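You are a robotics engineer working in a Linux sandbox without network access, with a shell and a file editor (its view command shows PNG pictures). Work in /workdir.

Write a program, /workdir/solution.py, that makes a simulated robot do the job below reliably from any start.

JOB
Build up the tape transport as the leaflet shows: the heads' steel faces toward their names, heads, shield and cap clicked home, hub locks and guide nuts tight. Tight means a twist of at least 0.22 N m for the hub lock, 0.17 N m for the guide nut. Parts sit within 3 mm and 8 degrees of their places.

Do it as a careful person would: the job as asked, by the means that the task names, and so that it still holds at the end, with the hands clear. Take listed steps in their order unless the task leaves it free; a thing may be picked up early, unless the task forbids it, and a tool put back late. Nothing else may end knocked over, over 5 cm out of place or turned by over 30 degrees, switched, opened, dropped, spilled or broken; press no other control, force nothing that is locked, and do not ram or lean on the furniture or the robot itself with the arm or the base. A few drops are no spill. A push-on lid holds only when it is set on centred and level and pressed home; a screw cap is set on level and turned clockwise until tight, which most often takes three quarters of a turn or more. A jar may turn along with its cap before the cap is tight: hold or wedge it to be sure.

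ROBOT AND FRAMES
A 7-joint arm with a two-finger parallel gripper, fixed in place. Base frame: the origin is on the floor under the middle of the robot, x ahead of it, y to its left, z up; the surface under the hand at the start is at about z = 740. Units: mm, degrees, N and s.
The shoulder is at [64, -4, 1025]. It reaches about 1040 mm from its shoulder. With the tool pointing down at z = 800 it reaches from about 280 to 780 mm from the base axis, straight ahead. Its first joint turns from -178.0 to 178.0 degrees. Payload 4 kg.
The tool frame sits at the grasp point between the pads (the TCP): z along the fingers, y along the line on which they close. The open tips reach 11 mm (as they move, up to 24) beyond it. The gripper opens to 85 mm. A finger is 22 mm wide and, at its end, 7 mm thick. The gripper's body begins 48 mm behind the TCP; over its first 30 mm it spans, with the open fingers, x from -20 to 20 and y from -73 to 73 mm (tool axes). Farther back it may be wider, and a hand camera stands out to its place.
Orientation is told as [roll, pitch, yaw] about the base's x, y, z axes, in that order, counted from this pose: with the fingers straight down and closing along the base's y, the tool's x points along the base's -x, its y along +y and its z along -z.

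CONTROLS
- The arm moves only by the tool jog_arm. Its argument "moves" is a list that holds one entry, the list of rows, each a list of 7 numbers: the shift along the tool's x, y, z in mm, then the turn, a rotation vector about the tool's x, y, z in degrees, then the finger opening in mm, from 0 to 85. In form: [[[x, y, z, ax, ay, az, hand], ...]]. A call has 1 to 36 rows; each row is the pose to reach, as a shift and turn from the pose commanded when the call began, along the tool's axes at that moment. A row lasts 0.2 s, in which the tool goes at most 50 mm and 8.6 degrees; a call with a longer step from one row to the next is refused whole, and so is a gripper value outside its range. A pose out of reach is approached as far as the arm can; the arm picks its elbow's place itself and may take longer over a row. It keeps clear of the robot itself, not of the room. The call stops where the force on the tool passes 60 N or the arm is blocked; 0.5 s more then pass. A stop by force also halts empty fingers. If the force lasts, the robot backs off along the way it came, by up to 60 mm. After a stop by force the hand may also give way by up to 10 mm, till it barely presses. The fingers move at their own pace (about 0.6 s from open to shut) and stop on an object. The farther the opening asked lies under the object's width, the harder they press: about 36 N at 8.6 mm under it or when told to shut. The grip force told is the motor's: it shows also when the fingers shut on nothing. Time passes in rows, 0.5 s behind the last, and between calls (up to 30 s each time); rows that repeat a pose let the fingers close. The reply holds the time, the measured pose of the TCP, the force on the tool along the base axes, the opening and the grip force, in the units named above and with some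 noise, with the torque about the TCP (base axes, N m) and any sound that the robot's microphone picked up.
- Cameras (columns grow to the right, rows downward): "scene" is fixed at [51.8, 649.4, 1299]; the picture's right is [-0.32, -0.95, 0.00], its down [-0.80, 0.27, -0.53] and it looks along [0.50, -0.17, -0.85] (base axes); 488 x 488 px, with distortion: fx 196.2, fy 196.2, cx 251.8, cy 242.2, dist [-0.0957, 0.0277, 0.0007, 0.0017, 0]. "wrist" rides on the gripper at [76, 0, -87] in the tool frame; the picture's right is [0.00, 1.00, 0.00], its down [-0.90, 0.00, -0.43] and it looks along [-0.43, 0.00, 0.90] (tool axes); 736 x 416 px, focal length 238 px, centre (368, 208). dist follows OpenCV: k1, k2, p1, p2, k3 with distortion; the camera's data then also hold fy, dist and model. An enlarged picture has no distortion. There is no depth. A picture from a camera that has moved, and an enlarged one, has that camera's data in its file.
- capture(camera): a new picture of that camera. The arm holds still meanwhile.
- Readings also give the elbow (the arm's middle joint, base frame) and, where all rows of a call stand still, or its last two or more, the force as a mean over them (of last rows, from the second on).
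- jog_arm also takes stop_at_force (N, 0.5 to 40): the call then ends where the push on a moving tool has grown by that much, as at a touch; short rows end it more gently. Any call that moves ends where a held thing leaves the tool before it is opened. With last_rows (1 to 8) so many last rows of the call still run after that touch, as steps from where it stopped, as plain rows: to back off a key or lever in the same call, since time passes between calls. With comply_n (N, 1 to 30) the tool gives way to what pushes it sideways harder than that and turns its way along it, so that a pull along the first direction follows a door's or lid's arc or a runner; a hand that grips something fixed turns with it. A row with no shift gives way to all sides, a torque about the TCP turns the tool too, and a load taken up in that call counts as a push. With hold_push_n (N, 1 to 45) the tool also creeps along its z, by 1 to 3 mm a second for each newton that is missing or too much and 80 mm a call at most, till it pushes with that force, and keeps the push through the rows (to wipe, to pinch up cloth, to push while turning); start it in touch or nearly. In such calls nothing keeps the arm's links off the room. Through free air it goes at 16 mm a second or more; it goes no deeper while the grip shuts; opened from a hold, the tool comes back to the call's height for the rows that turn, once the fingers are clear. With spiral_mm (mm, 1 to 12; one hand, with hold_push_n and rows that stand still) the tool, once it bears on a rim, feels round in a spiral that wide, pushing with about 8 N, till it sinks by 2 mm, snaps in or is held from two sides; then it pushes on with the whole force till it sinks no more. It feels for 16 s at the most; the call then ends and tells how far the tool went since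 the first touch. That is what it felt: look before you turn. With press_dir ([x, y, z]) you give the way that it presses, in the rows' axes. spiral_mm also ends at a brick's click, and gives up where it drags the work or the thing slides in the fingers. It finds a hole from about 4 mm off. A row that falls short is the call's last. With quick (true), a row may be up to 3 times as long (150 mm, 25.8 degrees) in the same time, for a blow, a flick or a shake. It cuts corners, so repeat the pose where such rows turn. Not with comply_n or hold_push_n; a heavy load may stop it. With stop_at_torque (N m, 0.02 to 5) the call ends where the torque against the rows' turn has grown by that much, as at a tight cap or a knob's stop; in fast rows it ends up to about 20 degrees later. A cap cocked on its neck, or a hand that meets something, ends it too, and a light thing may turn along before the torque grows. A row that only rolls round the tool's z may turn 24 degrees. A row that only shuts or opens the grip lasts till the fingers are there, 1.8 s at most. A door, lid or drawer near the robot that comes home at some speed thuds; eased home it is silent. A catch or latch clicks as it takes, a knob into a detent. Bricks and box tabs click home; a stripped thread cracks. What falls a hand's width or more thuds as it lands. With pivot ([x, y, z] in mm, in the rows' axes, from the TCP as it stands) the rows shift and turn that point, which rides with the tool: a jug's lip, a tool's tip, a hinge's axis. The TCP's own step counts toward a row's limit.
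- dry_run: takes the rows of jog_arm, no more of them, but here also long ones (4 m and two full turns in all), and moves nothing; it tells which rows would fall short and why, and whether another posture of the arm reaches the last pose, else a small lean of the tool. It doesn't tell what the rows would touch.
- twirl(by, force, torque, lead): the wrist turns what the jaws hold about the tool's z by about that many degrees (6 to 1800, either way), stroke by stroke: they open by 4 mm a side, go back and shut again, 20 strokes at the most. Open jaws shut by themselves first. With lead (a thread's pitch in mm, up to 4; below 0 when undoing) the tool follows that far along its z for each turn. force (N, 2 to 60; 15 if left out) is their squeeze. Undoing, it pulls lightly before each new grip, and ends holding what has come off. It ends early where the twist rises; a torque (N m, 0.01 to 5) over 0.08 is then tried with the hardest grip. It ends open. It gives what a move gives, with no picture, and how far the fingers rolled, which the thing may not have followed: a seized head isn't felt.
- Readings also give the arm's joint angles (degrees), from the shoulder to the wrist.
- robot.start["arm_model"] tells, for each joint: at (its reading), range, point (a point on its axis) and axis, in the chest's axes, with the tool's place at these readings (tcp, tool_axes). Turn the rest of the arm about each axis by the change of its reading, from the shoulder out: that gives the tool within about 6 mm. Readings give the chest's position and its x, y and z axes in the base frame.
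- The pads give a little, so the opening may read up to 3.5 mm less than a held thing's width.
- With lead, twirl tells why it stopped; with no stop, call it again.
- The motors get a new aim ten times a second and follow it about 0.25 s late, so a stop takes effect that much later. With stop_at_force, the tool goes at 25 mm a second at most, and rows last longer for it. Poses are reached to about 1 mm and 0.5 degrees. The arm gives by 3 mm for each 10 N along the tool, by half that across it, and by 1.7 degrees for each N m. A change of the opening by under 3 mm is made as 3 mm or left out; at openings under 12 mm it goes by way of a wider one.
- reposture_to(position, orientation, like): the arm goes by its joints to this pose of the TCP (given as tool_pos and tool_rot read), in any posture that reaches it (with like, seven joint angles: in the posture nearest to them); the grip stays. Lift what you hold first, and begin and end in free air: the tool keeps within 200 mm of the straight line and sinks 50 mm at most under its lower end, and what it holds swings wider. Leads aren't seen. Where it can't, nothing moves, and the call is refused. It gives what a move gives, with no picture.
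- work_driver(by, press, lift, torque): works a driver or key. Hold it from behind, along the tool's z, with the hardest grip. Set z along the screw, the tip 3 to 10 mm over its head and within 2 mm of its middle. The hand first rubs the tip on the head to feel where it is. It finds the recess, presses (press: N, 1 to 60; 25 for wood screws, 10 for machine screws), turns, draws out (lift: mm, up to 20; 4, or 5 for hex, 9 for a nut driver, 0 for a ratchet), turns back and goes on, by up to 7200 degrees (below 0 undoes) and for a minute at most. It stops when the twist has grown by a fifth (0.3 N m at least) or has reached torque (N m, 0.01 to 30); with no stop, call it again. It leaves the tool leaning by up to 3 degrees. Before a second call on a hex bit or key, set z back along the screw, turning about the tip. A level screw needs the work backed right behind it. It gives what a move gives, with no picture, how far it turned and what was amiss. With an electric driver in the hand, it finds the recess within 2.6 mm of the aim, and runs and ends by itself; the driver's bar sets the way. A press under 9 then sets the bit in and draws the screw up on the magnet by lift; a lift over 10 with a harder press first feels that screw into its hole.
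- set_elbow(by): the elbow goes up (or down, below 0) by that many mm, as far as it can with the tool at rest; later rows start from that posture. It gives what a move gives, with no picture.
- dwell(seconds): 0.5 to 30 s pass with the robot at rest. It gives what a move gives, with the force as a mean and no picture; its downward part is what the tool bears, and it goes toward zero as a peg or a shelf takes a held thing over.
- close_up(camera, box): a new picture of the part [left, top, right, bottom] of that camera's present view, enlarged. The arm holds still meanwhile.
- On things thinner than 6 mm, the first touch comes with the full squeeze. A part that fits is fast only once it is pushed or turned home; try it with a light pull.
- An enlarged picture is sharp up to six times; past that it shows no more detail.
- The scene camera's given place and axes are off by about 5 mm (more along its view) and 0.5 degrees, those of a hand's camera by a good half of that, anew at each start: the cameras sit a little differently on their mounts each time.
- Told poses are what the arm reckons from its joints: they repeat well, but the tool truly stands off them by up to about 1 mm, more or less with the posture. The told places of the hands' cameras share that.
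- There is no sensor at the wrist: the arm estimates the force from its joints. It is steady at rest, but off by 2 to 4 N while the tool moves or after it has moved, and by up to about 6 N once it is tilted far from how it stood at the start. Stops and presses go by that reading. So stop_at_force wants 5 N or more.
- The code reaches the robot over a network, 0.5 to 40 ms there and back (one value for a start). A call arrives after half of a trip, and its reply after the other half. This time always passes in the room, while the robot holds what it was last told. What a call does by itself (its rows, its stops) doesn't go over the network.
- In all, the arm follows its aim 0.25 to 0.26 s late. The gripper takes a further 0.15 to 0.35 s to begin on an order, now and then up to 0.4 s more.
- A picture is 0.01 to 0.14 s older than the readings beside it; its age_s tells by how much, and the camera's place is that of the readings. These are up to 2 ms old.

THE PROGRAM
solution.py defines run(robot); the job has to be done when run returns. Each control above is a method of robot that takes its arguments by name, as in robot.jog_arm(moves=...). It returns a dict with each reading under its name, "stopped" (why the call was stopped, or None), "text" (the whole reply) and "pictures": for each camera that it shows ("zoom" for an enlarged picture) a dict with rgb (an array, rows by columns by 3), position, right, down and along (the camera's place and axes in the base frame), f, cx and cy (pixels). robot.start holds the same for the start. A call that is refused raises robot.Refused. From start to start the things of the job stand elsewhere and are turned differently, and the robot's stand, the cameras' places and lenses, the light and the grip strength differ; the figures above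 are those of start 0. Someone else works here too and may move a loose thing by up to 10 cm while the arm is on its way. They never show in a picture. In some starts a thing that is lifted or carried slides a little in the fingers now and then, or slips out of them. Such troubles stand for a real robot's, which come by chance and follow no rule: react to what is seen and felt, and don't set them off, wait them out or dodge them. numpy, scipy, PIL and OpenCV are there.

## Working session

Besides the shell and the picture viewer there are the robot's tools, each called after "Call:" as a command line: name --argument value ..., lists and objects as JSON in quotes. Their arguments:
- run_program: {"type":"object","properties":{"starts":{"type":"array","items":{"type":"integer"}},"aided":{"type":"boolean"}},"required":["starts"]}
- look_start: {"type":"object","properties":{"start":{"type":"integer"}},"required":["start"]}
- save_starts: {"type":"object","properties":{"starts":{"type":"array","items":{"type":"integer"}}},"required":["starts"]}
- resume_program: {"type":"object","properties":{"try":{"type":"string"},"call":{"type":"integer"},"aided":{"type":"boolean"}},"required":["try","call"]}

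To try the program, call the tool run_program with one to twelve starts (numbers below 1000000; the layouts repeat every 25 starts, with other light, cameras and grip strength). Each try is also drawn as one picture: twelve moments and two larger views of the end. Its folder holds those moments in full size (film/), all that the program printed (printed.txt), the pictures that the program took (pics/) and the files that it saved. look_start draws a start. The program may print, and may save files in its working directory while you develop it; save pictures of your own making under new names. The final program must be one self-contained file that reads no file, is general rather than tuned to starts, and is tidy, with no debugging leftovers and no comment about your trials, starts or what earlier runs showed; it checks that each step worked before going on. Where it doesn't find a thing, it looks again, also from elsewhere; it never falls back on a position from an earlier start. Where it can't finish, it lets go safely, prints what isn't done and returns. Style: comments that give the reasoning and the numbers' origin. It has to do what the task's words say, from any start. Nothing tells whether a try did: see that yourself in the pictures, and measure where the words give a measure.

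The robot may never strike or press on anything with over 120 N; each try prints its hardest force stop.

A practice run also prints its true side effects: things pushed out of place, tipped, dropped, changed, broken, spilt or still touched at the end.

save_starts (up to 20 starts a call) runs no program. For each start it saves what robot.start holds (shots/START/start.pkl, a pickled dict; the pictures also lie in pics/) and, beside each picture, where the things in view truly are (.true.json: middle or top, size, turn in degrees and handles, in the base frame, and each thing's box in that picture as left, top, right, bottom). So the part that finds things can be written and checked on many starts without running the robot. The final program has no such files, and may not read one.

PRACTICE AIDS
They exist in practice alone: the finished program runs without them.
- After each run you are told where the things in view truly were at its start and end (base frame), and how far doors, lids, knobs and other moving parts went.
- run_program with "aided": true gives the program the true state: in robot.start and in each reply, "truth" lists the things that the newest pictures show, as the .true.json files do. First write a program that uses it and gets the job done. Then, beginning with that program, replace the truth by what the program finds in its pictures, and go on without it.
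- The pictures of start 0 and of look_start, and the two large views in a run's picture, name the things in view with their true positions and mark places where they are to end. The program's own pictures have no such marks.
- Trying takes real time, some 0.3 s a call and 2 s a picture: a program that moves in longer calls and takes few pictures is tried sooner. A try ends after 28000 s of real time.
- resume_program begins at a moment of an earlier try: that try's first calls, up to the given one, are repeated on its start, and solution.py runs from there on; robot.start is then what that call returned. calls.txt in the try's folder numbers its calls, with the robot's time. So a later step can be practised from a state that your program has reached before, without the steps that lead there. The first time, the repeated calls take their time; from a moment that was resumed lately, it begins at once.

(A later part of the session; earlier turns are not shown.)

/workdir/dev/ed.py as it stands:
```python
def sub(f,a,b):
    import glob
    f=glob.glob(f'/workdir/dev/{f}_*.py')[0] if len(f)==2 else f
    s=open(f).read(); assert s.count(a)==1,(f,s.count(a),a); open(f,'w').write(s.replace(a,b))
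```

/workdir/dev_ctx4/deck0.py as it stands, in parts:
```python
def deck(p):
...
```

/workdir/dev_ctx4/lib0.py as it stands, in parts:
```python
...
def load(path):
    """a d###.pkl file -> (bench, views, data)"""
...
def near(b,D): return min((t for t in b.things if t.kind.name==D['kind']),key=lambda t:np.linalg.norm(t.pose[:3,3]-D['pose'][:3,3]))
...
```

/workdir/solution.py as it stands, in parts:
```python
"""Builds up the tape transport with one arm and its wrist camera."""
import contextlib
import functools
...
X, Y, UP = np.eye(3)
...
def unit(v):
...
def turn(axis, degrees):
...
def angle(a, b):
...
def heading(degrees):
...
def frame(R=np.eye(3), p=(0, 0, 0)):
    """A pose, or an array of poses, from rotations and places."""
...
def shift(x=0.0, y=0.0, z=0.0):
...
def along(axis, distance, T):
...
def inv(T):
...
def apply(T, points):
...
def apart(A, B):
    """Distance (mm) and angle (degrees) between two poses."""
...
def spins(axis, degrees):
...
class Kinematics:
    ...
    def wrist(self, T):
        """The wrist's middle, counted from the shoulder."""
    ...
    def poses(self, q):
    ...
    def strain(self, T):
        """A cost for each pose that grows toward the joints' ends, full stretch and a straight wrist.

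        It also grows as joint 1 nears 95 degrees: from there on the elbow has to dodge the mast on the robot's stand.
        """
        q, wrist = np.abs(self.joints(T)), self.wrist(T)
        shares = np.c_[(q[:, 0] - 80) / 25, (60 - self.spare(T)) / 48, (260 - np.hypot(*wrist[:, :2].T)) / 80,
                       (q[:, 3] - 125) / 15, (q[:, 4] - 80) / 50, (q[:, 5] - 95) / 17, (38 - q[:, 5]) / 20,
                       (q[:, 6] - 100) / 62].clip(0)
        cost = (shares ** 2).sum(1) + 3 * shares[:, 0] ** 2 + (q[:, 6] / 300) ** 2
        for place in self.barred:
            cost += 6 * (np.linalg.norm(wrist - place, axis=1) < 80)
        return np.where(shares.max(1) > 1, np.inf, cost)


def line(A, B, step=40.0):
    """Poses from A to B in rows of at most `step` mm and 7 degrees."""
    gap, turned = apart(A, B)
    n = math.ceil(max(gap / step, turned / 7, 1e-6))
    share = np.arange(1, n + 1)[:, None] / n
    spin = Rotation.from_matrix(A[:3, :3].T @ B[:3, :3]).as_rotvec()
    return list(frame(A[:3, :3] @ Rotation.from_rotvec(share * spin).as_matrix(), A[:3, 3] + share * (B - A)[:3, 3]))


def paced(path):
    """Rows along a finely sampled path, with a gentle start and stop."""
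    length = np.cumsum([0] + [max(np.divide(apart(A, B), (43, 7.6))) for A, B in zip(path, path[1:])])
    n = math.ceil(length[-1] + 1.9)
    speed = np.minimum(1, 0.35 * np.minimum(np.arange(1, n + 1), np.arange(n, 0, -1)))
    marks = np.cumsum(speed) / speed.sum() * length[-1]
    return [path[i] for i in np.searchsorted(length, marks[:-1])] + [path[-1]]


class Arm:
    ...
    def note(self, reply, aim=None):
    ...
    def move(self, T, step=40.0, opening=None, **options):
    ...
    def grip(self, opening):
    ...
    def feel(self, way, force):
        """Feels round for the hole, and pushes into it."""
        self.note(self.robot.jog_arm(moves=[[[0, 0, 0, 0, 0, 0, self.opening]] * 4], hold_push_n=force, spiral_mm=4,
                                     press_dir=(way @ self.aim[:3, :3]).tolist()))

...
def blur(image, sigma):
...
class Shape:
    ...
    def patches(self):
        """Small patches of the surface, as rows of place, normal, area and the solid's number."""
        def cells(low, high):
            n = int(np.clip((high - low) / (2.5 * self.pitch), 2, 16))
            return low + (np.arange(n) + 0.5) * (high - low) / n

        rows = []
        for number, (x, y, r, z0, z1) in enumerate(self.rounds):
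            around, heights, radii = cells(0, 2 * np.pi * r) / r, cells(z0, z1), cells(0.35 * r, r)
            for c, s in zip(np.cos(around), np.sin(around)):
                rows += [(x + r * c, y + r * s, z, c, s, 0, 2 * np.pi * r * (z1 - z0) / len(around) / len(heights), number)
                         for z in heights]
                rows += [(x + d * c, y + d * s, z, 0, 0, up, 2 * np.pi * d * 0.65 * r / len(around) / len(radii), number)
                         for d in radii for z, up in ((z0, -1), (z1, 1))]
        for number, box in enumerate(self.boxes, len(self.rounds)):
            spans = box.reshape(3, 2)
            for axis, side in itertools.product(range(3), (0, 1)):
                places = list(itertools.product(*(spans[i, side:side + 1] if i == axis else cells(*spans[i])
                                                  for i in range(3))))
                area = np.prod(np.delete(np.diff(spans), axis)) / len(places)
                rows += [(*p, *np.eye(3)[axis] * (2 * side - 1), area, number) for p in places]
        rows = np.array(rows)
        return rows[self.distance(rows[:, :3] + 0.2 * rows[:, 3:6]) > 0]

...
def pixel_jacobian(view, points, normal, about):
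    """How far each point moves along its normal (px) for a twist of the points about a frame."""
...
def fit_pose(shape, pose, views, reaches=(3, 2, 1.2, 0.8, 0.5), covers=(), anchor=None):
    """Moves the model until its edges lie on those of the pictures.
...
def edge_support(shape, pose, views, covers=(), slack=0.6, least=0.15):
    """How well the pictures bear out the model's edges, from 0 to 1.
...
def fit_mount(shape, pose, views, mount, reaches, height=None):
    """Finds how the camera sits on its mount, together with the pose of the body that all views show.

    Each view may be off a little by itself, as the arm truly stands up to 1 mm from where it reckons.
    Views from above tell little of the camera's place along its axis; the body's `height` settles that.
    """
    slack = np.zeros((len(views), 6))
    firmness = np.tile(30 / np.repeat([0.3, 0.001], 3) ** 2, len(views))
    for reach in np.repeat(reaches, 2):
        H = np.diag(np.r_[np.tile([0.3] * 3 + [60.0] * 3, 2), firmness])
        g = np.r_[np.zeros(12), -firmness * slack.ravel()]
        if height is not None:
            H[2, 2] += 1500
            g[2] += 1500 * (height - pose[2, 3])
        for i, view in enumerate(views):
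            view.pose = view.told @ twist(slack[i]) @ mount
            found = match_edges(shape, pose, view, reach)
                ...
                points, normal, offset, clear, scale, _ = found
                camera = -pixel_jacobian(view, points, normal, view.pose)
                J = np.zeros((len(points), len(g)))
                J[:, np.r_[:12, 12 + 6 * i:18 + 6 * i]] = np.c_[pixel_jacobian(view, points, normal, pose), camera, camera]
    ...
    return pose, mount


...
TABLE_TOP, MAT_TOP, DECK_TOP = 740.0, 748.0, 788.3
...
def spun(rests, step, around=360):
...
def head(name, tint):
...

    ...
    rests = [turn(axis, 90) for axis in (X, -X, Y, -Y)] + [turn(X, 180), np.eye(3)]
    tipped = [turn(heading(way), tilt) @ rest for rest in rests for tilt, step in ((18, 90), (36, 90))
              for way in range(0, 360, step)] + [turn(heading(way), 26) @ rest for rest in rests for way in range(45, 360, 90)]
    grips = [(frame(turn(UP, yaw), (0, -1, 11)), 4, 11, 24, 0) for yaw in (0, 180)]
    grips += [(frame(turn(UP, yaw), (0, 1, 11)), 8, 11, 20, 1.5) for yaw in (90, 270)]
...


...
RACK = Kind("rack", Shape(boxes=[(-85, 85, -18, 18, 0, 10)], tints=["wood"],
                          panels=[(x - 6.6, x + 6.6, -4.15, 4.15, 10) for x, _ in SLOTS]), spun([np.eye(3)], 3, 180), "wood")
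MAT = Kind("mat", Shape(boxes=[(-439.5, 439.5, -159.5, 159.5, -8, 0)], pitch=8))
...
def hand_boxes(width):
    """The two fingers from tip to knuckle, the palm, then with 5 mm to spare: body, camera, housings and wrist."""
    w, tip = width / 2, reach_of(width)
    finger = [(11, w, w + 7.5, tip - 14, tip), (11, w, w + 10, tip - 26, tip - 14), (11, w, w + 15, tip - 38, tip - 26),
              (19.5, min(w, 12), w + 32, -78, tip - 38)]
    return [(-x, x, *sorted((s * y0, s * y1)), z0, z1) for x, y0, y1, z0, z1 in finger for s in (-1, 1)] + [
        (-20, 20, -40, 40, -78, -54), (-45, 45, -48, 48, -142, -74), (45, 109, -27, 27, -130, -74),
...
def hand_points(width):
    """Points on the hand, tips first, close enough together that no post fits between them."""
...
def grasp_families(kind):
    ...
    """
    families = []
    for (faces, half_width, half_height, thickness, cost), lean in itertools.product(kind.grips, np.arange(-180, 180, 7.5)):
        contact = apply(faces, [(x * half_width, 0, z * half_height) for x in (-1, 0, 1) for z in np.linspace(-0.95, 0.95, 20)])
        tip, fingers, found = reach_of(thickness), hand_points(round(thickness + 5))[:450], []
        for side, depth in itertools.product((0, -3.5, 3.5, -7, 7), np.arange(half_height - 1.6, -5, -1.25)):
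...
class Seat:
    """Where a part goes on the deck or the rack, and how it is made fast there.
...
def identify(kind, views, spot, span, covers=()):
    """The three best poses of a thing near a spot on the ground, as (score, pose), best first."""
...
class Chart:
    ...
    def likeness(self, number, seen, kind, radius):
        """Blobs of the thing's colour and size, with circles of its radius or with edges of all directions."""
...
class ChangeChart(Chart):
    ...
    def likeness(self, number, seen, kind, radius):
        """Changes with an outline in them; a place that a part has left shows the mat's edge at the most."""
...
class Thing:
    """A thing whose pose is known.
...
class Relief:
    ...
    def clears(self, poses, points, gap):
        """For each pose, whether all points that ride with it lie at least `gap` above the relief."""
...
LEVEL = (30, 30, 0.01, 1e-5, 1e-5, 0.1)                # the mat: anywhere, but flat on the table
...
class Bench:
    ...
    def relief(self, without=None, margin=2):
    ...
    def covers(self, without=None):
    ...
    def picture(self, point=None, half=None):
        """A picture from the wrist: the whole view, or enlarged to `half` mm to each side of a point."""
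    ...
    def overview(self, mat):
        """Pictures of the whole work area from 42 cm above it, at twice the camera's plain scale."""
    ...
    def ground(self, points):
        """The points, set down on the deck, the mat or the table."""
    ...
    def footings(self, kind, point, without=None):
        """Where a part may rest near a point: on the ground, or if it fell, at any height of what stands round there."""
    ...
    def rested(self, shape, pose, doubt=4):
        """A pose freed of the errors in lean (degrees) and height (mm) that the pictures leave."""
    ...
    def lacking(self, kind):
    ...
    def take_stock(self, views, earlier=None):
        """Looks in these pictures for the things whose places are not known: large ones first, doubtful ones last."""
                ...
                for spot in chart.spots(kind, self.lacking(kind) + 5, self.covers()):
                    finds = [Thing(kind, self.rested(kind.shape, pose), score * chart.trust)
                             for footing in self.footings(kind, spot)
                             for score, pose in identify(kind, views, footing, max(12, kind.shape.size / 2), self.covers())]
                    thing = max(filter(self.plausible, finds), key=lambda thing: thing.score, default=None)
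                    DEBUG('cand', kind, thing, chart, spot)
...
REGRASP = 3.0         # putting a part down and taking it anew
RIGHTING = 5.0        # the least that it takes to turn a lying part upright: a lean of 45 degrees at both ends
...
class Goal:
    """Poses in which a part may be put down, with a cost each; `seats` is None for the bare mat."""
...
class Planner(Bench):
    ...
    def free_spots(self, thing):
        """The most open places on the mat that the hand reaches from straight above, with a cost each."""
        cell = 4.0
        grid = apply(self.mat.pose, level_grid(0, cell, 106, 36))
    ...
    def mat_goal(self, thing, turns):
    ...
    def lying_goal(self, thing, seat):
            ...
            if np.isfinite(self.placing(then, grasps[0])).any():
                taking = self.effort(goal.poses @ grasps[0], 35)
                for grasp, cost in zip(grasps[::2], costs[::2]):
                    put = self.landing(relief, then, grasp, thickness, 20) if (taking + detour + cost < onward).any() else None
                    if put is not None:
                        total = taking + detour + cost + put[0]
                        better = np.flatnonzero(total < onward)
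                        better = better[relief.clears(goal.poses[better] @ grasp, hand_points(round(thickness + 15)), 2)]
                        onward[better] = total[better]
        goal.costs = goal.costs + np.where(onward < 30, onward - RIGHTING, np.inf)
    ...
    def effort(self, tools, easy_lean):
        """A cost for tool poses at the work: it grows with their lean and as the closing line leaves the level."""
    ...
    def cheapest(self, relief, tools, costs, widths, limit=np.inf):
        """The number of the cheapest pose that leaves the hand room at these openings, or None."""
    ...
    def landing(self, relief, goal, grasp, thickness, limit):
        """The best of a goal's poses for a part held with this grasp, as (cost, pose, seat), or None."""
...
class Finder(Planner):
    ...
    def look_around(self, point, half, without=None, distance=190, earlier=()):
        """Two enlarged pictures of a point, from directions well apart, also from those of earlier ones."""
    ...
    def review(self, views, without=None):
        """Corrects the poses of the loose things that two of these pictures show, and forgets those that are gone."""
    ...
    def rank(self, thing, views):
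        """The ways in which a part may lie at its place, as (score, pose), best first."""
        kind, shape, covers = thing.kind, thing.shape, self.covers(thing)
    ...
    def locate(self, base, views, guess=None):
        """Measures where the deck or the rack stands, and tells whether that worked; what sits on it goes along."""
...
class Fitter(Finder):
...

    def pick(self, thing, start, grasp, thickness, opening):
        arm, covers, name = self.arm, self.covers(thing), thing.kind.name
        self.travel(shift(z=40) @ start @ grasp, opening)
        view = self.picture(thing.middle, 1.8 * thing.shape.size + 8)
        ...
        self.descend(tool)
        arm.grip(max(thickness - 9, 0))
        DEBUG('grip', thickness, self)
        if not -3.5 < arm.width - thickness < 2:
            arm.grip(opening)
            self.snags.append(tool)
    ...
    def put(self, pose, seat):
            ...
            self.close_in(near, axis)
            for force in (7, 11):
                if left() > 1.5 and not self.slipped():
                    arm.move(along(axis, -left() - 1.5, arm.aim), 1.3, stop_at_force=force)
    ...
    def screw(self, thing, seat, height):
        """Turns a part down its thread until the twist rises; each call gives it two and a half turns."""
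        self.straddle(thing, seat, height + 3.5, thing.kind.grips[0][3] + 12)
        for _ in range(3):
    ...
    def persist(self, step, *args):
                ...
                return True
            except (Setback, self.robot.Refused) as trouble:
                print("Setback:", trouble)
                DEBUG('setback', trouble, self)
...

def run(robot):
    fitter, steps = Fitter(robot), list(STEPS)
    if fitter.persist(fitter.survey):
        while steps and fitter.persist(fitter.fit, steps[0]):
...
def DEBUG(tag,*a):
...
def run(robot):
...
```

```bash
cd /workdir && cp /tmp/f.py /tmp/f_before.py && awk 'length>120{print FILENAME": "$0}' dev/p[0-9]_*.py | grep -v "DEBUG(" | sed 's|dev/\(p.\)_[a-z]*.py|\1|'
```

```text
p1:         """Joint angles for tool poses (n, 4, 4). Joint 6 keeps its sign: a wrist that goes through straight may flip."""
p1:         q2 = np.degrees(np.arctan2(np.hypot(x, y), z) - np.arccos(np.clip((a * a + d * d - b * b) / (2 * a * d), -1, 1)))
p1:         return frame(R, self.shoulder + self.upper * upper[:, :, 2] + self.fore * fore[:, :, 2] + self.hand * R[:, :, 2])
p1:             if self.clicked or more < 3 or not self.move(along(way, 7, self.aim), 0.8, stop_at_force=min(max(more, 7), 40)):
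p1:         """Whether the shoulder or the wrist has flipped over, which leaves the joints less room than `Kinematics` reckons."""
p1:                 self.note(self.robot.reposture_to(position=T[:3, 3].tolist(), orientation=rpy.tolist(), like=q.tolist()))
p3:                 rows += [(x + r * c, y + r * s, z, c, s, 0, 2 * np.pi * r * (z1 - z0) / len(around) / len(heights), number)
p3:                 rows += [(x + d * c, y + d * s, z, 0, 0, up, 2 * np.pi * d * 0.65 * r / len(around) / len(radii), number)
p3:                 J[:, np.r_[:12, 12 + 6 * i:18 + 6 * i]] = np.c_[pixel_jacobian(view, points, normal, pose), camera, camera]
p4:     rings = [(0, 0, r, 0) for r in bores] + [(0, 0, steps[0][0], blind) if blind else (0, 0, r, feet[-1]) for r in bores]
p4:               for way in range(0, 360, step)] + [turn(heading(way), 26) @ rest for rest in rests for way in range(45, 360, 90)]
p4:                           panels=[(x - 6.6, x + 6.6, -4.15, 4.15, 10) for x, _ in SLOTS]), spun([np.eye(3)], 3, 180), "wood")
p4: REEL = turned("reel table", "steel", [(44.5, 6), (15.4, 20)], (0, 6, 12, 24, 36, 48, 61, 75), (6.5, 20), 32, [4.8], pitch=2)
p4: ADAPTOR = turned("hub adaptor", "black", [(37.8, 8), (24.8, 30)], (0, 8, 16, 28, 40, 54, 70, 87, 104, 120), (10, 30), 50, [4.7], pitch=2)
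p4:               spun([turn(X, roll) for roll in (0, -15, 15, -30, 30, -60, 60, 90)] + [turn(Y, -12), turn(Y, 12)], 3, 180), "blue",
p4:     for (faces, half_width, half_height, thickness, cost), lean in itertools.product(kind.grips, np.arange(-180, 180, 7.5)):
p4:         contact = apply(faces, [(x * half_width, 0, z * half_height) for x in (-1, 0, 1) for z in np.linspace(-0.95, 0.95, 20)])
p5:             score += blur(cv2.dilate(np.maximum(self.likeness(number, seen, kind, radius) * seen, 0) ** 2, np.ones((5, 5))), 2)
p5:         behind = apply(inv(mat), grid)[..., 1] > MAT.shape.boxes[0, 3] + 20       # the mat's own edge looks much like it
p7:         self.vantage = self.first_views = None                     # from where the first overview was taken, and its pictures
p7:                 reason = f"the {self.held.kind.name} slipped out" if "left the tool" in arm.reply["stopped"] else "the hand was stopped"
p7:         mats = [fit_pose(MAT.shape, guess @ shift(x, y), views, (14, 9, 5, 3, 1.5), self.covers(), (guess, guess, LEVEL))
p7:         for lean, roll, distance in ((0, 140, 300), (25, 60, 220), (-12, 0, 240), (25, -60, 220), (0, -140, 300), (0, -70, 200)):
p7:         height = DECK_TOP - (MAT_TOP - TABLE_TOP) / 2 * (angle(deck[:3, 2], UP) > 0.7)      # tilted: two feet off the mat
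p7:         """Where a part may rest near a point: on the ground, or if it fell, at any height of what stands round there."""
p7:                              for score, pose in identify(kind, views, footing, max(12, kind.shape.size / 2), self.covers())]
p8:         cost = ((60 - room).clip(0) / 30) ** 2 + (np.abs(radius - 590) / 130) ** 4 + np.linalg.norm(grid - thing.middle, axis=2) / 700
p8:         slots = [Seat(thing.kind, xy, 10, 17, base=RACK, yaw=yaw) for xy in SLOTS for yaw in (0, 180) if not self.lacking(RACK)]
p8:                     put = self.landing(relief, then, grasp, thickness, 20) if (taking + detour + cost < onward).any() else None
p8:                         better = better[relief.clears(goal.poses[better] @ grasp, hand_points(round(thickness + 15)), 2)]
p8:             yield 2 * REGRASP + 3 * RIGHTING, lambda: self.mat_goal(thing, spins(UP, range(0, 360, 30)) @ thing.pose[:3, :3])
p8:             cost += 6 * (np.linalg.norm(tools[:, :3, 3] - T[:3, 3], axis=1) < 25) * (np.abs(tools[:, :3, 1] @ T[:3, 1]) > 0.9)
p8:         """The best way to move a part on: (its pose, grasp, thickness, opening) and (new pose, seat); None if boxed in."""
p8:             for least_take, least_put, (thickness, grasps, costs), taking in sorted(ranked, key=lambda item: item[0] + item[1]):
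p8:                         i = self.cheapest(relief, starts @ grasp, taking, (thickness + play, thickness), left - least_put)
p9:             again = sum(10 * np.exp((sights @ unit(view.pose[:3, 3] - point) - 1) / 0.09) for view in (*earlier, *views))
p9:             rival = max((other for other, T in others if min(apart(T, U)[1] for U in pose @ kind.alike) > 25), default=0)
p9:         views = self.overview(self.vantage)[0] if place is None else self.look_around(self.ground(place), 190, distance=300)
p9:         ring = [(-250, 0), (250, 0), (0, -150), (0, 170), (-380, -120), (380, -120), (-420, 140), (420, 140), (-560, 0), (560, 0)]
p9:         score, pose = max(((edge_support(base.shape, T, views, covers, least=0.03), T) for T in poses), key=lambda found: found[0])
p9:             if base is self.mat or self.locate(base, [view, self.picture(apply(base.pose, local[:3, 3]), 190)]) or found:
p9:             if apart(arm.pose, near)[1] > 30 or not self.relief(margin=0).clears(near[None], hand_points(round(arm.width)), 0)[0]:
p9:             put = self.landing(self.relief(thing), Goal(shift(z=gap) @ goal.poses, goal.costs), inv(self.hold), self.thickness, 99)
p9:                 if not thing.fast and height < 1.7:        # it turns freely right down on its seat: the thread has not caught
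```

```bash
cd /workdir && cp dev/p*.py dev/bak/ && cat > /tmp/wrap.py <<'EOF'
exec(open('/workdir/dev/ed.py').read())
sub('p1','''"""Joint angles for tool poses (n, 4, 4). Joint 6 keeps its sign: a wrist that goes through straight may flip."""''',
 '''"""Joint angles for tool poses (n, 4, 4). Joint 6 keeps its sign, as a straightened wrist may flip."""''')
sub('p1','''        q2 = np.degrees(np.arctan2(np.hypot(x, y), z) - np.arccos(np.clip((a * a + d * d - b * b) / (2 * a * d), -1, 1)))
''','''        lift = np.arccos(np.clip((a * a + d * d - b * b) / (2 * a * d), -1, 1))
        q2 = np.degrees(np.arctan2(np.hypot(x, y), z) - lift)
''')
sub('p1','''        return frame(R, self.shoulder + self.upper * upper[:, :, 2] + self.fore * fore[:, :, 2] + self.hand * R[:, :, 2])
''','''        wrist = self.shoulder + self.upper * upper[:, :, 2] + self.fore * fore[:, :, 2]
        return frame(R, wrist + self.hand * R[:, :, 2])
''')
sub('p1','''            if self.clicked or more < 3 or not self.move(along(way, 7, self.aim), 0.8, stop_at_force=min(max(more, 7), 40)):
''','''            limit = min(max(more, 7), 40)
            if self.clicked or more < 3 or not self.move(along(way, 7, self.aim), 0.8, stop_at_force=limit):
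''')
sub('p1','''"""Whether the shoulder or the wrist has flipped over, which leaves the joints less room than `Kinematics` reckons."""''',
 '''"""Whether the shoulder or the wrist has flipped over, which leaves less room than `Kinematics` reckons."""''')
sub('p1','''                self.note(self.robot.reposture_to(position=T[:3, 3].tolist(), orientation=rpy.tolist(), like=q.tolist()))
''','''                self.note(self.robot.reposture_to(position=T[:3, 3].tolist(), orientation=rpy.tolist(),
                                                  like=q.tolist()))
''')
sub('p3','''            for c, s in zip(np.cos(around), np.sin(around)):
                rows += [(x + r * c, y + r * s, z, c, s, 0, 2 * np.pi * r * (z1 - z0) / len(around) / len(heights), number)
                         for z in heights]
                rows += [(x + d * c, y + d * s, z, 0, 0, up, 2 * np.pi * d * 0.65 * r / len(around) / len(radii), number)
''','''            arc = 2 * np.pi / len(around)
            for c, s in zip(np.cos(around), np.sin(around)):
                rows += [(x + r * c, y + r * s, z, c, s, 0, arc * r * (z1 - z0) / len(heights), number)
                         for z in heights]
                rows += [(x + d * c, y + d * s, z, 0, 0, up, arc * d * 0.65 * r / len(radii), number)
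''')
sub('p3','''                camera = -pixel_jacobian(view, points, normal, view.pose)
''','''                body, camera = (pixel_jacobian(view, points, normal, about) for about in (pose, view.pose))
''')
sub('p3','''np.c_[pixel_jacobian(view, points, normal, pose), camera, camera]''','''np.c_[body, -camera, -camera]''')
sub('p4','''    rings = [(0, 0, r, 0) for r in bores] + [(0, 0, steps[0][0], blind) if blind else (0, 0, r, feet[-1]) for r in bores]
''','''    rings = [(0, 0, r, 0) for r in bores]
    rings += [(0, 0, steps[0][0], blind) if blind else (0, 0, r, feet[-1]) for r in bores]
''')
sub('p4','''    tipped = [turn(heading(way), tilt) @ rest for rest in rests for tilt, step in ((18, 90), (36, 90))
              for way in range(0, 360, step)] + [turn(heading(way), 26) @ rest for rest in rests for way in range(45, 360, 90)]
''','''    tipped = [turn(heading(way), tilt) @ rest for rest in rests for tilt in (18, 36) for way in range(0, 360, 90)]
    tipped += [turn(heading(way), 26) @ rest for rest in rests for way in range(45, 360, 90)]
''')
sub('p4','''for x, _ in SLOTS]), spun([np.eye(3)], 3, 180), "wood")''','''for x, _ in SLOTS]),
            spun([np.eye(3)], 3, 180), "wood")''')
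sub('p4','''(0, 6, 12, 24, 36, 48, 61, 75), (6.5, 20), 32, [4.8], pitch=2)''','''(0, 6, 12, 24, 36, 48, 61, 75),
              (6.5, 20), 32, [4.8], pitch=2)''')
sub('p4','''(0, 8, 16, 28, 40, 54, 70, 87, 104, 120), (10, 30), 50, [4.7], pitch=2)''','''(0, 8, 16, 28, 40, 54, 70, 87, 104, 120),
                 (10, 30), 50, [4.7], pitch=2)''')
sub('p4','''              spun([turn(X, roll) for roll in (0, -15, 15, -30, 30, -60, 60, 90)] + [turn(Y, -12), turn(Y, 12)], 3, 180), "blue",
''','''              spun([turn(X, roll) for roll in (0, -15, 15, -30, 30, -60, 60, 90)]
                   + [turn(Y, -12), turn(Y, 12)], 3, 180), "blue",
''')
sub('p4','''    families = []
    for (faces, half_width, half_height, thickness, cost), lean in itertools.product(kind.grips, np.arange(-180, 180, 7.5)):
        contact = apply(faces, [(x * half_width, 0, z * half_height) for x in (-1, 0, 1) for z in np.linspace(-0.95, 0.95, 20)])
''','''    families, leans = [], np.arange(-180, 180, 7.5)
    for (faces, half_width, half_height, thickness, cost), lean in itertools.product(kind.grips, leans):
        contact = apply(faces, [(x * half_width, 0, z * half_height)
                                for x in (-1, 0, 1) for z in np.linspace(-0.95, 0.95, 20)])
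''')
sub('p5','''            score += blur(cv2.dilate(np.maximum(self.likeness(number, seen, kind, radius) * seen, 0) ** 2, np.ones((5, 5))), 2)
''','''            likeness = np.maximum(self.likeness(number, seen, kind, radius) * seen, 0)
            score += blur(cv2.dilate(likeness ** 2, np.ones((5, 5))), 2)
''')
sub('p5','''+ 20       # the mat's own edge looks much like it''','''+ 20     # the mat's edge looks much like it''')
sub('p7','''# from where the first overview was taken, and its pictures''','''# where the first overview aimed, and its pictures''')
sub('p7','''                reason = f"the {self.held.kind.name} slipped out" if "left the tool" in arm.reply["stopped"] else "the hand was stopped"
''','''                slipped = self.held and "left the tool" in arm.reply["stopped"]
                reason = f"the {self.held.kind.name} slipped out" if slipped else "the hand was stopped"
''')
sub('p7','''        mats = [fit_pose(MAT.shape, guess @ shift(x, y), views, (14, 9, 5, 3, 1.5), self.covers(), (guess, guess, LEVEL))
                for x, y in itertools.product(range(-24, 25, 12), repeat=2)]
        self.mat.pose = max(mats, key=lambda pose: edge_support(MAT.shape, pose, views, self.covers(), slack=1.5))
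''','''        covers = self.covers()
        mats = [fit_pose(MAT.shape, guess @ shift(x, y), views, (14, 9, 5, 3, 1.5), covers, (guess, guess, LEVEL))
                for x, y in itertools.product(range(-24, 25, 12), repeat=2)]
        self.mat.pose = max(mats, key=lambda pose: edge_support(MAT.shape, pose, views, covers, slack=1.5))
''')
sub('p7','''        for lean, roll, distance in ((0, 140, 300), (25, 60, 220), (-12, 0, 240), (25, -60, 220), (0, -140, 300), (0, -70, 200)):
''','''        sides = (0, 140, 300), (25, 60, 220), (-12, 0, 240), (25, -60, 220), (0, -140, 300), (0, -70, 200)
        for lean, roll, distance in sides:
''')
sub('p7','''        height = DECK_TOP - (MAT_TOP - TABLE_TOP) / 2 * (angle(deck[:3, 2], UP) > 0.7)      # tilted: two feet off the mat
''','''        tilted = angle(deck[:3, 2], UP) > 0.7            # then two of its feet stand beside the mat
        height = DECK_TOP - (MAT_TOP - TABLE_TOP) / 2 * tilted
''')
sub('p7','''"""Where a part may rest near a point: on the ground, or if it fell, at any height of what stands round there."""''',
 '''"""Where a part may rest near a point: on the ground, or if it fell, on anything that stands round there."""''')
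sub('p7','''                    finds = [Thing(kind, self.rested(kind.shape, pose), score * chart.trust)
                             for footing in self.footings(kind, spot)
                             for score, pose in identify(kind, views, footing, max(12, kind.shape.size / 2), self.covers())]
''','''                    span = max(12, kind.shape.size / 2)
                    finds = [Thing(kind, self.rested(kind.shape, pose), score * chart.trust)
                             for footing in self.footings(kind, spot)
                             for score, pose in identify(kind, views, footing, span, self.covers())]
''')
sub('p8','''        cost = ((60 - room).clip(0) / 30) ** 2 + (np.abs(radius - 590) / 130) ** 4 + np.linalg.norm(grid - thing.middle, axis=2) / 700
''','''        way = np.linalg.norm(grid - thing.middle, axis=2)
        cost = ((60 - room).clip(0) / 30) ** 2 + (np.abs(radius - 590) / 130) ** 4 + way / 700
''')
sub('p8','''        slots = [Seat(thing.kind, xy, 10, 17, base=RACK, yaw=yaw) for xy in SLOTS for yaw in (0, 180) if not self.lacking(RACK)]
''','''        slots = [Seat(thing.kind, xy, 10, 17, base=RACK, yaw=yaw)
                 for xy in SLOTS for yaw in (0, 180) if not self.lacking(RACK)]
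''')
sub('p8','''                taking = self.effort(goal.poses @ grasps[0], 35)
                for grasp, cost in zip(grasps[::2], costs[::2]):
                    put = self.landing(relief, then, grasp, thickness, 20) if (taking + detour + cost < onward).any() else None
                    if put is not None:
                        total = taking + detour + cost + put[0]
                        better = np.flatnonzero(total < onward)
                        better = better[relief.clears(goal.poses[better] @ grasp, hand_points(round(thickness + 15)), 2)]
''','''                taking, hand = self.effort(goal.poses @ grasps[0], 35), hand_points(round(thickness + 15))
                for grasp, cost in zip(grasps[::2], costs[::2]):
                    hopeful = (taking + detour + cost < onward).any()
                    put = self.landing(relief, then, grasp, thickness, 20) if hopeful else None
                    if put is not None:
                        total = taking + detour + cost + put[0]
                        better = np.flatnonzero(total < onward)
                        better = better[relief.clears(goal.poses[better] @ grasp, hand, 2)]
''')
sub('p8','''            yield 2 * REGRASP + 3 * RIGHTING, lambda: self.mat_goal(thing, spins(UP, range(0, 360, 30)) @ thing.pose[:3, :3])
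''','''            turns = spins(UP, range(0, 360, 30)) @ thing.pose[:3, :3]
            yield 2 * REGRASP + 3 * RIGHTING, lambda: self.mat_goal(thing, turns)
''')
sub('p8','''            cost += 6 * (np.linalg.norm(tools[:, :3, 3] - T[:3, 3], axis=1) < 25) * (np.abs(tools[:, :3, 1] @ T[:3, 1]) > 0.9)
''','''            near = np.linalg.norm(tools[:, :3, 3] - T[:3, 3], axis=1) < 25
            cost += 6 * near * (np.abs(tools[:, :3, 1] @ T[:3, 1]) > 0.9)
''')
sub('p8','''"""The best way to move a part on: (its pose, grasp, thickness, opening) and (new pose, seat); None if boxed in."""''',
 '''"""The best way to move a part on: (its pose, grasp, thickness, opening) and (new pose, seat), or None."""''')
sub('p8','''            for least_take, least_put, (thickness, grasps, costs), taking in sorted(ranked, key=lambda item: item[0] + item[1]):
''','''            ranked.sort(key=lambda item: item[0] + item[1])
            for least_take, least_put, (thickness, grasps, costs), taking in ranked:
''')
sub('p8','''                        i = self.cheapest(relief, starts @ grasp, taking, (thickness + play, thickness), left - least_put)
''','''                        widths = thickness + play, thickness
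                        i = self.cheapest(relief, starts @ grasp, taking, widths, left - least_put)
''')
sub('p9','''            again = sum(10 * np.exp((sights @ unit(view.pose[:3, 3] - point) - 1) / 0.09) for view in (*earlier, *views))
''','''            again = sum(10 * np.exp((sights @ unit(view.pose[:3, 3] - point) - 1) / 0.09)
                        for view in (*earlier, *views))
''')
sub('p9','''            rival = max((other for other, T in others if min(apart(T, U)[1] for U in pose @ kind.alike) > 25), default=0)
''','''            same = pose @ kind.alike
            rival = max((other for other, T in others if min(apart(T, U)[1] for U in same) > 25), default=0)
''')
sub('p9','''        views = self.overview(self.vantage)[0] if place is None else self.look_around(self.ground(place), 190, distance=300)
        self.review(views)
        self.take_stock(views, self.first_views if place is None else None)
''','''        if place is None:
            views, earlier = self.overview(self.vantage)[0], self.first_views
        else:
            views, earlier = self.look_around(self.ground(place), 190, distance=300), None
        self.review(views)
        self.take_stock(views, earlier)
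''')
sub('p9','''(380, -120), (-420, 140), (420, 140), (-560, 0), (560, 0)]''','''(380, -120),
                (-420, 140), (420, 140), (-560, 0), (560, 0)]''')
sub('p9','''        score, pose = max(((edge_support(base.shape, T, views, covers, least=0.03), T) for T in poses), key=lambda found: found[0])
''','''        fits = [(edge_support(base.shape, T, views, covers, least=0.03), T) for T in poses]
        score, pose = max(fits, key=lambda found: found[0])
''')
sub('p9','''            if base is self.mat or self.locate(base, [view, self.picture(apply(base.pose, local[:3, 3]), 190)]) or found:
''','''            place = apply(base.pose, local[:3, 3])
            if base is self.mat or self.locate(base, [view, self.picture(place, 190)]) or found:
''')
sub('p9','''            if apart(arm.pose, near)[1] > 30 or not self.relief(margin=0).clears(near[None], hand_points(round(arm.width)), 0)[0]:
''','''            room = self.relief(margin=0).clears(near[None], hand_points(round(arm.width)), 0)[0]
            if apart(arm.pose, near)[1] > 30 or not room:
''')
sub('p9','''            put = self.landing(self.relief(thing), Goal(shift(z=gap) @ goal.poses, goal.costs), inv(self.hold), self.thickness, 99)
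''','''            lifted = Goal(shift(z=gap) @ goal.poses, goal.costs)
            put = self.landing(self.relief(thing), lifted, inv(self.hold), self.thickness, 99)
''')
sub('p9','''                if not thing.fast and height < 1.7:        # it turns freely right down on its seat: the thread has not caught
''','''                # A thread holds its part 4 to 6 mm up at first. One that turns freely down on its seat has not caught.
                if not thing.fast and height < 1.7:
''')
# docstrings, banners
sub('p0','''"""Builds up the tape transport with one arm and its wrist camera."""
''','''"""Builds up the tape transport as its leaflet shows.

The scene camera only finds the mat. All else is measured with the wrist camera, by laying models of the
parts over its pictures; the deck serves as the target that tells how that camera sits on the hand.
For each step of the leaflet the part is looked at from close by, taken in a way that also suits its seat
(by way of the mat or the rack, if it has to be righted), measured again in the hand, and lowered by feel.
A step counts as done when the camera, a click or the rising twist says so. After a setback the hand is
made free, whatever is missing is searched for, and the step is begun again.

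Lengths are in mm, angles in degrees and forces in N; a pose is a 4 x 4 frame.
"""
''')
sub('p9','''    def pick(self, thing, start, grasp, thickness, opening):
''','''    def pick(self, thing, start, grasp, thickness, opening):
        """Takes a part after a last look from just above it, as it may have been moved meanwhile."""
''')
sub('p9','''        arm.grip(max(thickness - 9, 0))
''','''        arm.grip(max(thickness - 9, 0))        # the hardest grip
''')
sub('p9','''        if not -3.5 < arm.width - thickness < 2:
''','''        if not -3.5 < arm.width - thickness < 2:       # the pads give by up to 3.5 mm
''')
sub('p9','''def run(robot):
''','''def run(robot):
    """Follows the leaflet as far as it can: a later part would hem in the seat of one that was left out."""
''')
sub('p9','''            except (Setback, self.robot.Refused) as trouble:
''','''            except (Setback, self.robot.Refused, np.linalg.LinAlgError) as trouble:
''')
EOF
python3 /tmp/wrap.py && cat > dev/mkfinal.py <<'E'
import glob,re
titles={1:'The arm',2:'Pictures',3:'Models, and fitting them to pictures',4:'The parts and the hand',5:'Finding things in pictures',6:"The leaflet's steps, and what is known of the table",7:'Moving about and surveying',8:'Planning',9:'The work'}
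out=[]
for i,f in enumerate(sorted(glob.glob('/workdir/dev/p[0-9]_*.py'))):
    s=''.join(l for l in open(f) if not re.match(r' *DEBUG\(',l)).strip('\n')
    if i in titles: s=f'# ---- {titles[i]} '.ljust(120,'-')+'\n\n'+s
    out.append(s)
open('/workdir/solution.py','w').write('\n\n\n'.join(out)+'\n')
E
python3 dev/mkfinal.py && python3 -m py_compile solution.py && wc solution.py && awk 'length>120{print FNR": "$0}' solution.py; grep -n -i "debug\|open(\|pickle\|trial\|\bstart [0-9]\|truth\|print(" solution.py; grep -n "#" solution.py | sed 's/^\([0-9]*\):.*#/\1 #/' | cut -c1-140 | head -120
```

```text
  1985  13955 108635 solution.py
1964:                print("Setback:", trouble)
1985:    print("Not fitted: " + ", ".join(seat.kind.name for seat in steps) if steps else "All parts are fitted.")
24 # tool axes at roll = pitch = yaw = 0
86 # ---- The arm ---------------------------------------------------------------------------------------------------------
93 # where a new look may clear the matter up
94 # how much of the patience for one step it uses up
112 # places of the wrist that the arm could not reach
261 # a later stage may still have a way
266 # ---- Pictures --------------------------------------------------------------------------------------------------------
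268 # The colours of the things: middle and half width of the hue (degrees), and the least saturation.
293 # bodies in front of the scene, as (shape, pose)
360 # mirrors the room: dark or bright
362 # or glare
368 # ---- Models, and fitting them to pictures ----------------------------------------------------------------------------
630 # ---- The parts and the hand ------------------------------------------------------------------------------------------
632 # All sizes were measured with the wrist camera. Outlines lie a little inside the chamfered edges.
634 # the table's near edge, from the middle of the mat
636 # The deck's frame lies on its top, x along the long side, the heads' names toward -y.
657 # scores that look-alikes stay under
812 # sunk by that much, it has found its hole
816 # The leaflet's steps in their order. The torques asked lie well over those needed (0.22 and 0.17 N m).
832 # ---- Finding things in pictures --------------------------------------------------------------------------------------
877 # In doubt, a thing lies low and on the ground.
928 # the table's and the mat's own colours
1034 # the deck hides the middle
1057 # the mat's edge looks much like it
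1069 # ---- The leaflet's steps, and what is known of the table -------------------------------------------------------------
1135 # ---- Moving about and surveying --------------------------------------------------------------------------------------
1137 # What is known before a fit, as spreads along and about three axes (mm, radians). They are set about ten
1138 # times tighter than the true doubt, as the many points of one edge don't err independently.
1139 # the mat: anywhere, but flat on the table
1140 # on the ground: free to slide and turn there
1141 # the deck or the rack, since it was last measured
1142 # on a post: free to slide along it
1143 # between the pads, in the tool's axes
1144 # the same, once it has slid there
1162 # its told place in the tool frame
1165 # the thing in the hand, and its pose there
1167 # where the first overview aimed, and its pictures
1168 # finds that a close look did not bear out
1169 # kinds that may have fallen onto the deck
1170 # angles of joint 1 at which the arm may wait
1171 # a spot on the mat that proved not to be free
1172 # tool poses with which a part could not be taken
1197 # rows that fell short may have done so only on the way
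1226 # The camera's told place strays from the tool's by half a millimetre with the posture, and
1227 # moves go by the tool's. The picture's axes are told more finely, though.
1255 # looking again: the arm goes out of the scene camera's way
1258 # about 0.6 with the mat in plain view
1299 # then two of its feet stand beside the mat
1304 # about 0.68 for a true fit
1350 # high enough to pass over the rack and the shield
1352 # on the deck or its posts, where sockets and printing look much like parts
1372 # ---- Planning --------------------------------------------------------------------------------------------------------
1374 # Costs in planning. A lean of 35 degrees in taking, or of 25 in putting down, counts 1.
1375 # putting a part down and taking it anew
1376 # the least that it takes to turn a lying part upright: a lean of 45 degrees at both ends
1468 # upside down: first to where the hand has room to lean
1552 # pushed across, a part that stands on edge also tips over
1567 # ---- The work --------------------------------------------------------------------------------------------------------
1678 # the rack's long edges fit anywhere along it
1708 # about 0.75 if it is there, 0.2 if not
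1709 # it most likely lies close by, and is looked for there first
1719 # the opening read with the part in the hand
1739 # the second try rules out a stop by the force reading's own drift
1759 # the hardest grip
1760 # the pads give by up to 3.5 mm
1786 # face and back mistaken
1794 # the posts are 52 mm high
1830 # stopped at a second spot too, it just hangs low
1835 # Held by one end, a part would turn in the fingers; it is pushed home once it has been let go.
1838 # push fits take up to 30 N
1854 # the fingertips may stand out below it
1867 # on the part's top, 2 mm of the arm's give press with 7 N
1922 # the camera may be 2 mm out; a second stop by torque outweighs that
1928 # A thread holds its part 4 to 6 mm up at first. One that turns freely down on its seat has not caught.
1935 # it is taken off and put on anew
1945 # it may have dropped onto its post
1973 # on whatever is below
```

```bash
cd /workdir && cat > /tmp/c.py <<'EOF'
exec(open('/workdir/dev/ed.py').read())
sub('/workdir/dev/mkfinal.py','''4:'The parts and the hand',''','''4:"The parts, the hand and the leaflet's steps",''')
sub('/workdir/dev/mkfinal.py','''6:"The leaflet's steps, and what is known of the table",''',"""6:'What is known of the things on the table',""")
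sub('p1','''    """Poses from A to B in rows of at most `step` mm and 7 degrees."""''','''    """Poses from A to B in rows of at most `step` mm and 7 degrees; a row may have 50 mm and 8.6 degrees."""''')
sub('p1','''    """Rows along a finely sampled path, with a gentle start and stop."""''','''    """Rows along a finely sampled path, one sample short of the longest allowed, with a gentle start and stop."""''')
sub('p1','''        It also grows as joint 1 nears 95 degrees: from there on the elbow has to dodge the mast on the robot's stand.
''','''        It also grows as joint 1 nears 95 degrees: from there on the elbow has to dodge the mast on the robot's stand.
        Each share runs from 0, where its limit begins to count, to 1, a few degrees or mm short of that limit.
''')
sub('p1','''            limit = min(max(more, 7), 40)
''','''            limit = min(max(more, 7), 40)        # over the reading's own drift, and the most that a call takes
''')
sub('p1','''        """Feels round for the hole, and pushes into it."""''','''        """Feels round for the hole, which a spiral finds from 4 mm off, and pushes into it."""''')
sub('p4','''    """The two fingers from tip to knuckle, the palm, then with 5 mm to spare: body, camera, housings and wrist."""
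''','''    """The two fingers from tip to knuckle, the palm, then with 5 mm to spare: body, camera, housings and wrist.

    A finger is 22 mm wide and 7 mm thick at its end, and the camera sits at (76, 0, -87) in the tool frame.
    """
''')
sub('p8','''        """The most open places on the mat that the hand reaches from straight above, with a cost each."""
''','''        """The most open places on the mat, with a cost each. From straight above the hand reaches out to 780 mm."""
''')
sub('p9','''            for force in (7, 11):
''','''            for force in (7, 11):          # the force reading is off by up to 4 N in motion, 6 N with a leaning tool
''')
sub('p9','''        """The ways in which a part may lie at its place, as (score, pose), best first."""''',
 '''        """The ways in which a part may lie at its place, as (score, pose), best first; flat ones are favoured."""''')
sub('p9','''        """Turns a part down its thread until the twist rises; each call gives it two and a half turns."""
''','''        """Turns a part down its thread until the twist rises.

        A call gives it two turns or more; the locks need just over three, the nuts six.
        """
''')
EOF
python3 /tmp/c.py && python3 dev/mkfinal.py && python3 - <<'E'
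import dis,builtins,types
src=open('/workdir/solution.py').read(); code=compile(src,'s','exec'); G={}; exec(code,G)
def walk(c):
    for i in dis.get_instructions(c):
        if i.opname=='LOAD_GLOBAL' and i.argval not in G and not hasattr(builtins,i.argval): print('undefined',i.argval,c.co_name)
    for k in c.co_consts:
        if isinstance(k,types.CodeType): walk(k)
walk(code)
import numpy as np
O={}; exec(open('/tmp/f_before.py').read(),O)
for k,o in zip([*G['STOCK'],G['DECK']],[*O['STOCK'],O['DECK']]):
    assert np.allclose(k.attitudes,o.attitudes) and np.allclose(k.shape.skin,o.shape.skin) and np.allclose(k.shape.fixed,o.shape.fixed),k.name
print('ok',max(map(len,src.split('\n'))))
E
python3 -c "
import pickle;S=pickle.load(open('/workdir/shots/0/start.pkl','rb'));print(S['arm_model']['range'])"; sed -n 1,30p solution.py; sed -n '/def screw/,$p' solution.py
```

```text
ok 120
[[-175.0, 175.0], [-126.0, 126.0], [-175.0, 175.0], [2.0, 145.0], [-175.0, 175.0], [-117.0, 117.0], [-175.0, 175.0]]
"""Builds up the tape transport as its leaflet shows.

The scene camera only finds the mat. All else is measured with the wrist camera, by laying models of the
parts over its pictures; the deck serves as the target that tells how that camera sits on the hand.
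For each step of the leaflet the part is looked at from close by, taken in a way that also suits its seat
(by way of the mat or the rack, if it has to be righted), measured again in the hand, and lowered by feel.
A step counts as done when the camera, a click or the rising twist says so. After a setback the hand is
made free, whatever is missing is searched for, and the step is begun again.

Lengths are in mm, angles in degrees and forces in N; a pose is a 4 x 4 frame.
"""
import contextlib
import functools
import itertools
import math
import re

import cv2
import numpy as np
from scipy import sparse
from scipy.spatial.transform import Rotation

X, Y, UP = np.eye(3)
FLIP = np.diag([-1.0, 1.0, -1.0])        # tool axes at roll = pitch = yaw = 0


def unit(v):
    v = np.asarray(v, float)
    return v / np.maximum(np.linalg.norm(v, axis=-1, keepdims=True), 1e-12)

    def screw(self, thing, seat, height):
        """Turns a part down its thread until the twist rises.

        A call gives it two turns or more; the locks need just over three, the nuts six.
        """
        self.straddle(thing, seat, height + 3.5, thing.kind.grips[0][3] + 12)
        for _ in range(3):
            stopped = self.arm.note(self.robot.twirl(by=1800, force=20, torque=seat.torque, lead=seat.pitch))["stopped"]
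            if stopped:
                break
        thing.fast = "torque" in (stopped or "")
        self.arm.move(shift(z=35) @ self.arm.aim, 10)

    def push_home(self, thing, seat, height):
        """Pushes on a part's top with the fingertips, to both sides of its post; tells whether it is home then."""
        arm, home, top = self.arm, self.seat_pose(seat), thing.shape.points[:, 2].max()
        self.straddle(thing, seat, height + top + 5, 12)
        arm.clicked = False
        arm.push(-home[:3, 2], 36 if seat.click else 12)
        left = apply(inv(home) @ arm.pose, reach_of(12) * UP)[2] - top
        thing.fast = arm.clicked if seat.click else left < 1.5
        arm.move(shift(z=30 + seat.depth) @ arm.aim, 10)
        return thing.fast

    def fit(self, seat):
        """One step of the leaflet: done when the camera, the click or the twist says so."""
        thing = next((thing for thing in self.things if thing.seat is seat), None) or self.bring(seat)
        for doubt in (2.5, 2.5, 4):        # the camera may be 2 mm out; a second stop by torque outweighs that
            height = self.height_on(thing, seat)
            if seat.torque:
                if thing.fast and height < doubt:
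                    return
                self.screw(thing, seat, height)
                # A thread holds its part 4 to 6 mm up at first. One that turns freely down on its seat has not caught.
                if not thing.fast and height < 1.7:
                    thing.pose, thing.sided, thing.seat = thing.pose @ thing.kind.alike[-1], True, None
                    raise Setback(f"the {thing.kind.name} has to be turned over")
            elif thing.fast or (height < 1.5 and not seat.click) or self.push_home(thing, seat, height):
                return
        if not seat.torque:
            thing.seat = None          # it is taken off and put on anew
        raise Setback(f"the {thing.kind.name} did not go home", thing.middle)

    def recover(self, place):
        """Gets the hand free after a setback, and looks at the place where it happened."""
        arm = self.arm
        if self.held and self.slipped():
            thing, place = self.held, apply(arm.pose @ self.hold, self.held.shape.middle)
            seat = next(seat for seat in STEPS if not any(other.seat is seat for other in self.things))
            if seat.kind is thing.kind and np.hypot(*apply(inv(self.seat_pose(seat)), place)[:2]) < 8:
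                return self.let_go(seat)         # it may have dropped onto its post
            self.lose(thing)
        arm.move(arm.raised(arm.aim, 30), 10)
        if place is not None and self.deck:
            self.search(place)
        if self.held:
            self.set_down()

    def persist(self, step, *args):
        """Begins a step again after each setback, up to 20 times; tells whether it got done."""
        place, setbacks = None, 0
        while setbacks < 20:
            try:
                if setbacks:
                    self.recover(place)
                step(*args)
                self.dropped, self.snags = set(filter(self.lacking, self.dropped)), []
                return True
            except (Setback, self.robot.Refused, np.linalg.LinAlgError) as trouble:
                print("Setback:", trouble)
                place = getattr(trouble, "place", None)
                setbacks += getattr(trouble, "weight", 1)
        return False

    def withdraw(self):
        """Puts down whatever is still in the hand, and lifts the hand clear."""
        arm = self.arm
        if self.held and not self.persist(self.recover, None):
            arm.move(shift(z=MAT_TOP - arm.aim[2, 3]) @ arm.aim, 3, stop_at_force=8)       # on whatever is below
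            arm.grip(self.thickness + 8)
        arm.move(arm.raised(arm.aim, max(1020 - arm.aim[2, 3], 1)))


def run(robot):
    """Follows the leaflet as far as it can: a later part would hem in the seat of one that was left out."""
    fitter, steps = Fitter(robot), list(STEPS)
    if fitter.persist(fitter.survey):
        while steps and fitter.persist(fitter.fit, steps[0]):
            steps.pop(0)
    fitter.withdraw()
    print("Not fitted: " + ", ".join(seat.kind.name for seat in steps) if steps else "All parts are fitted.")
```

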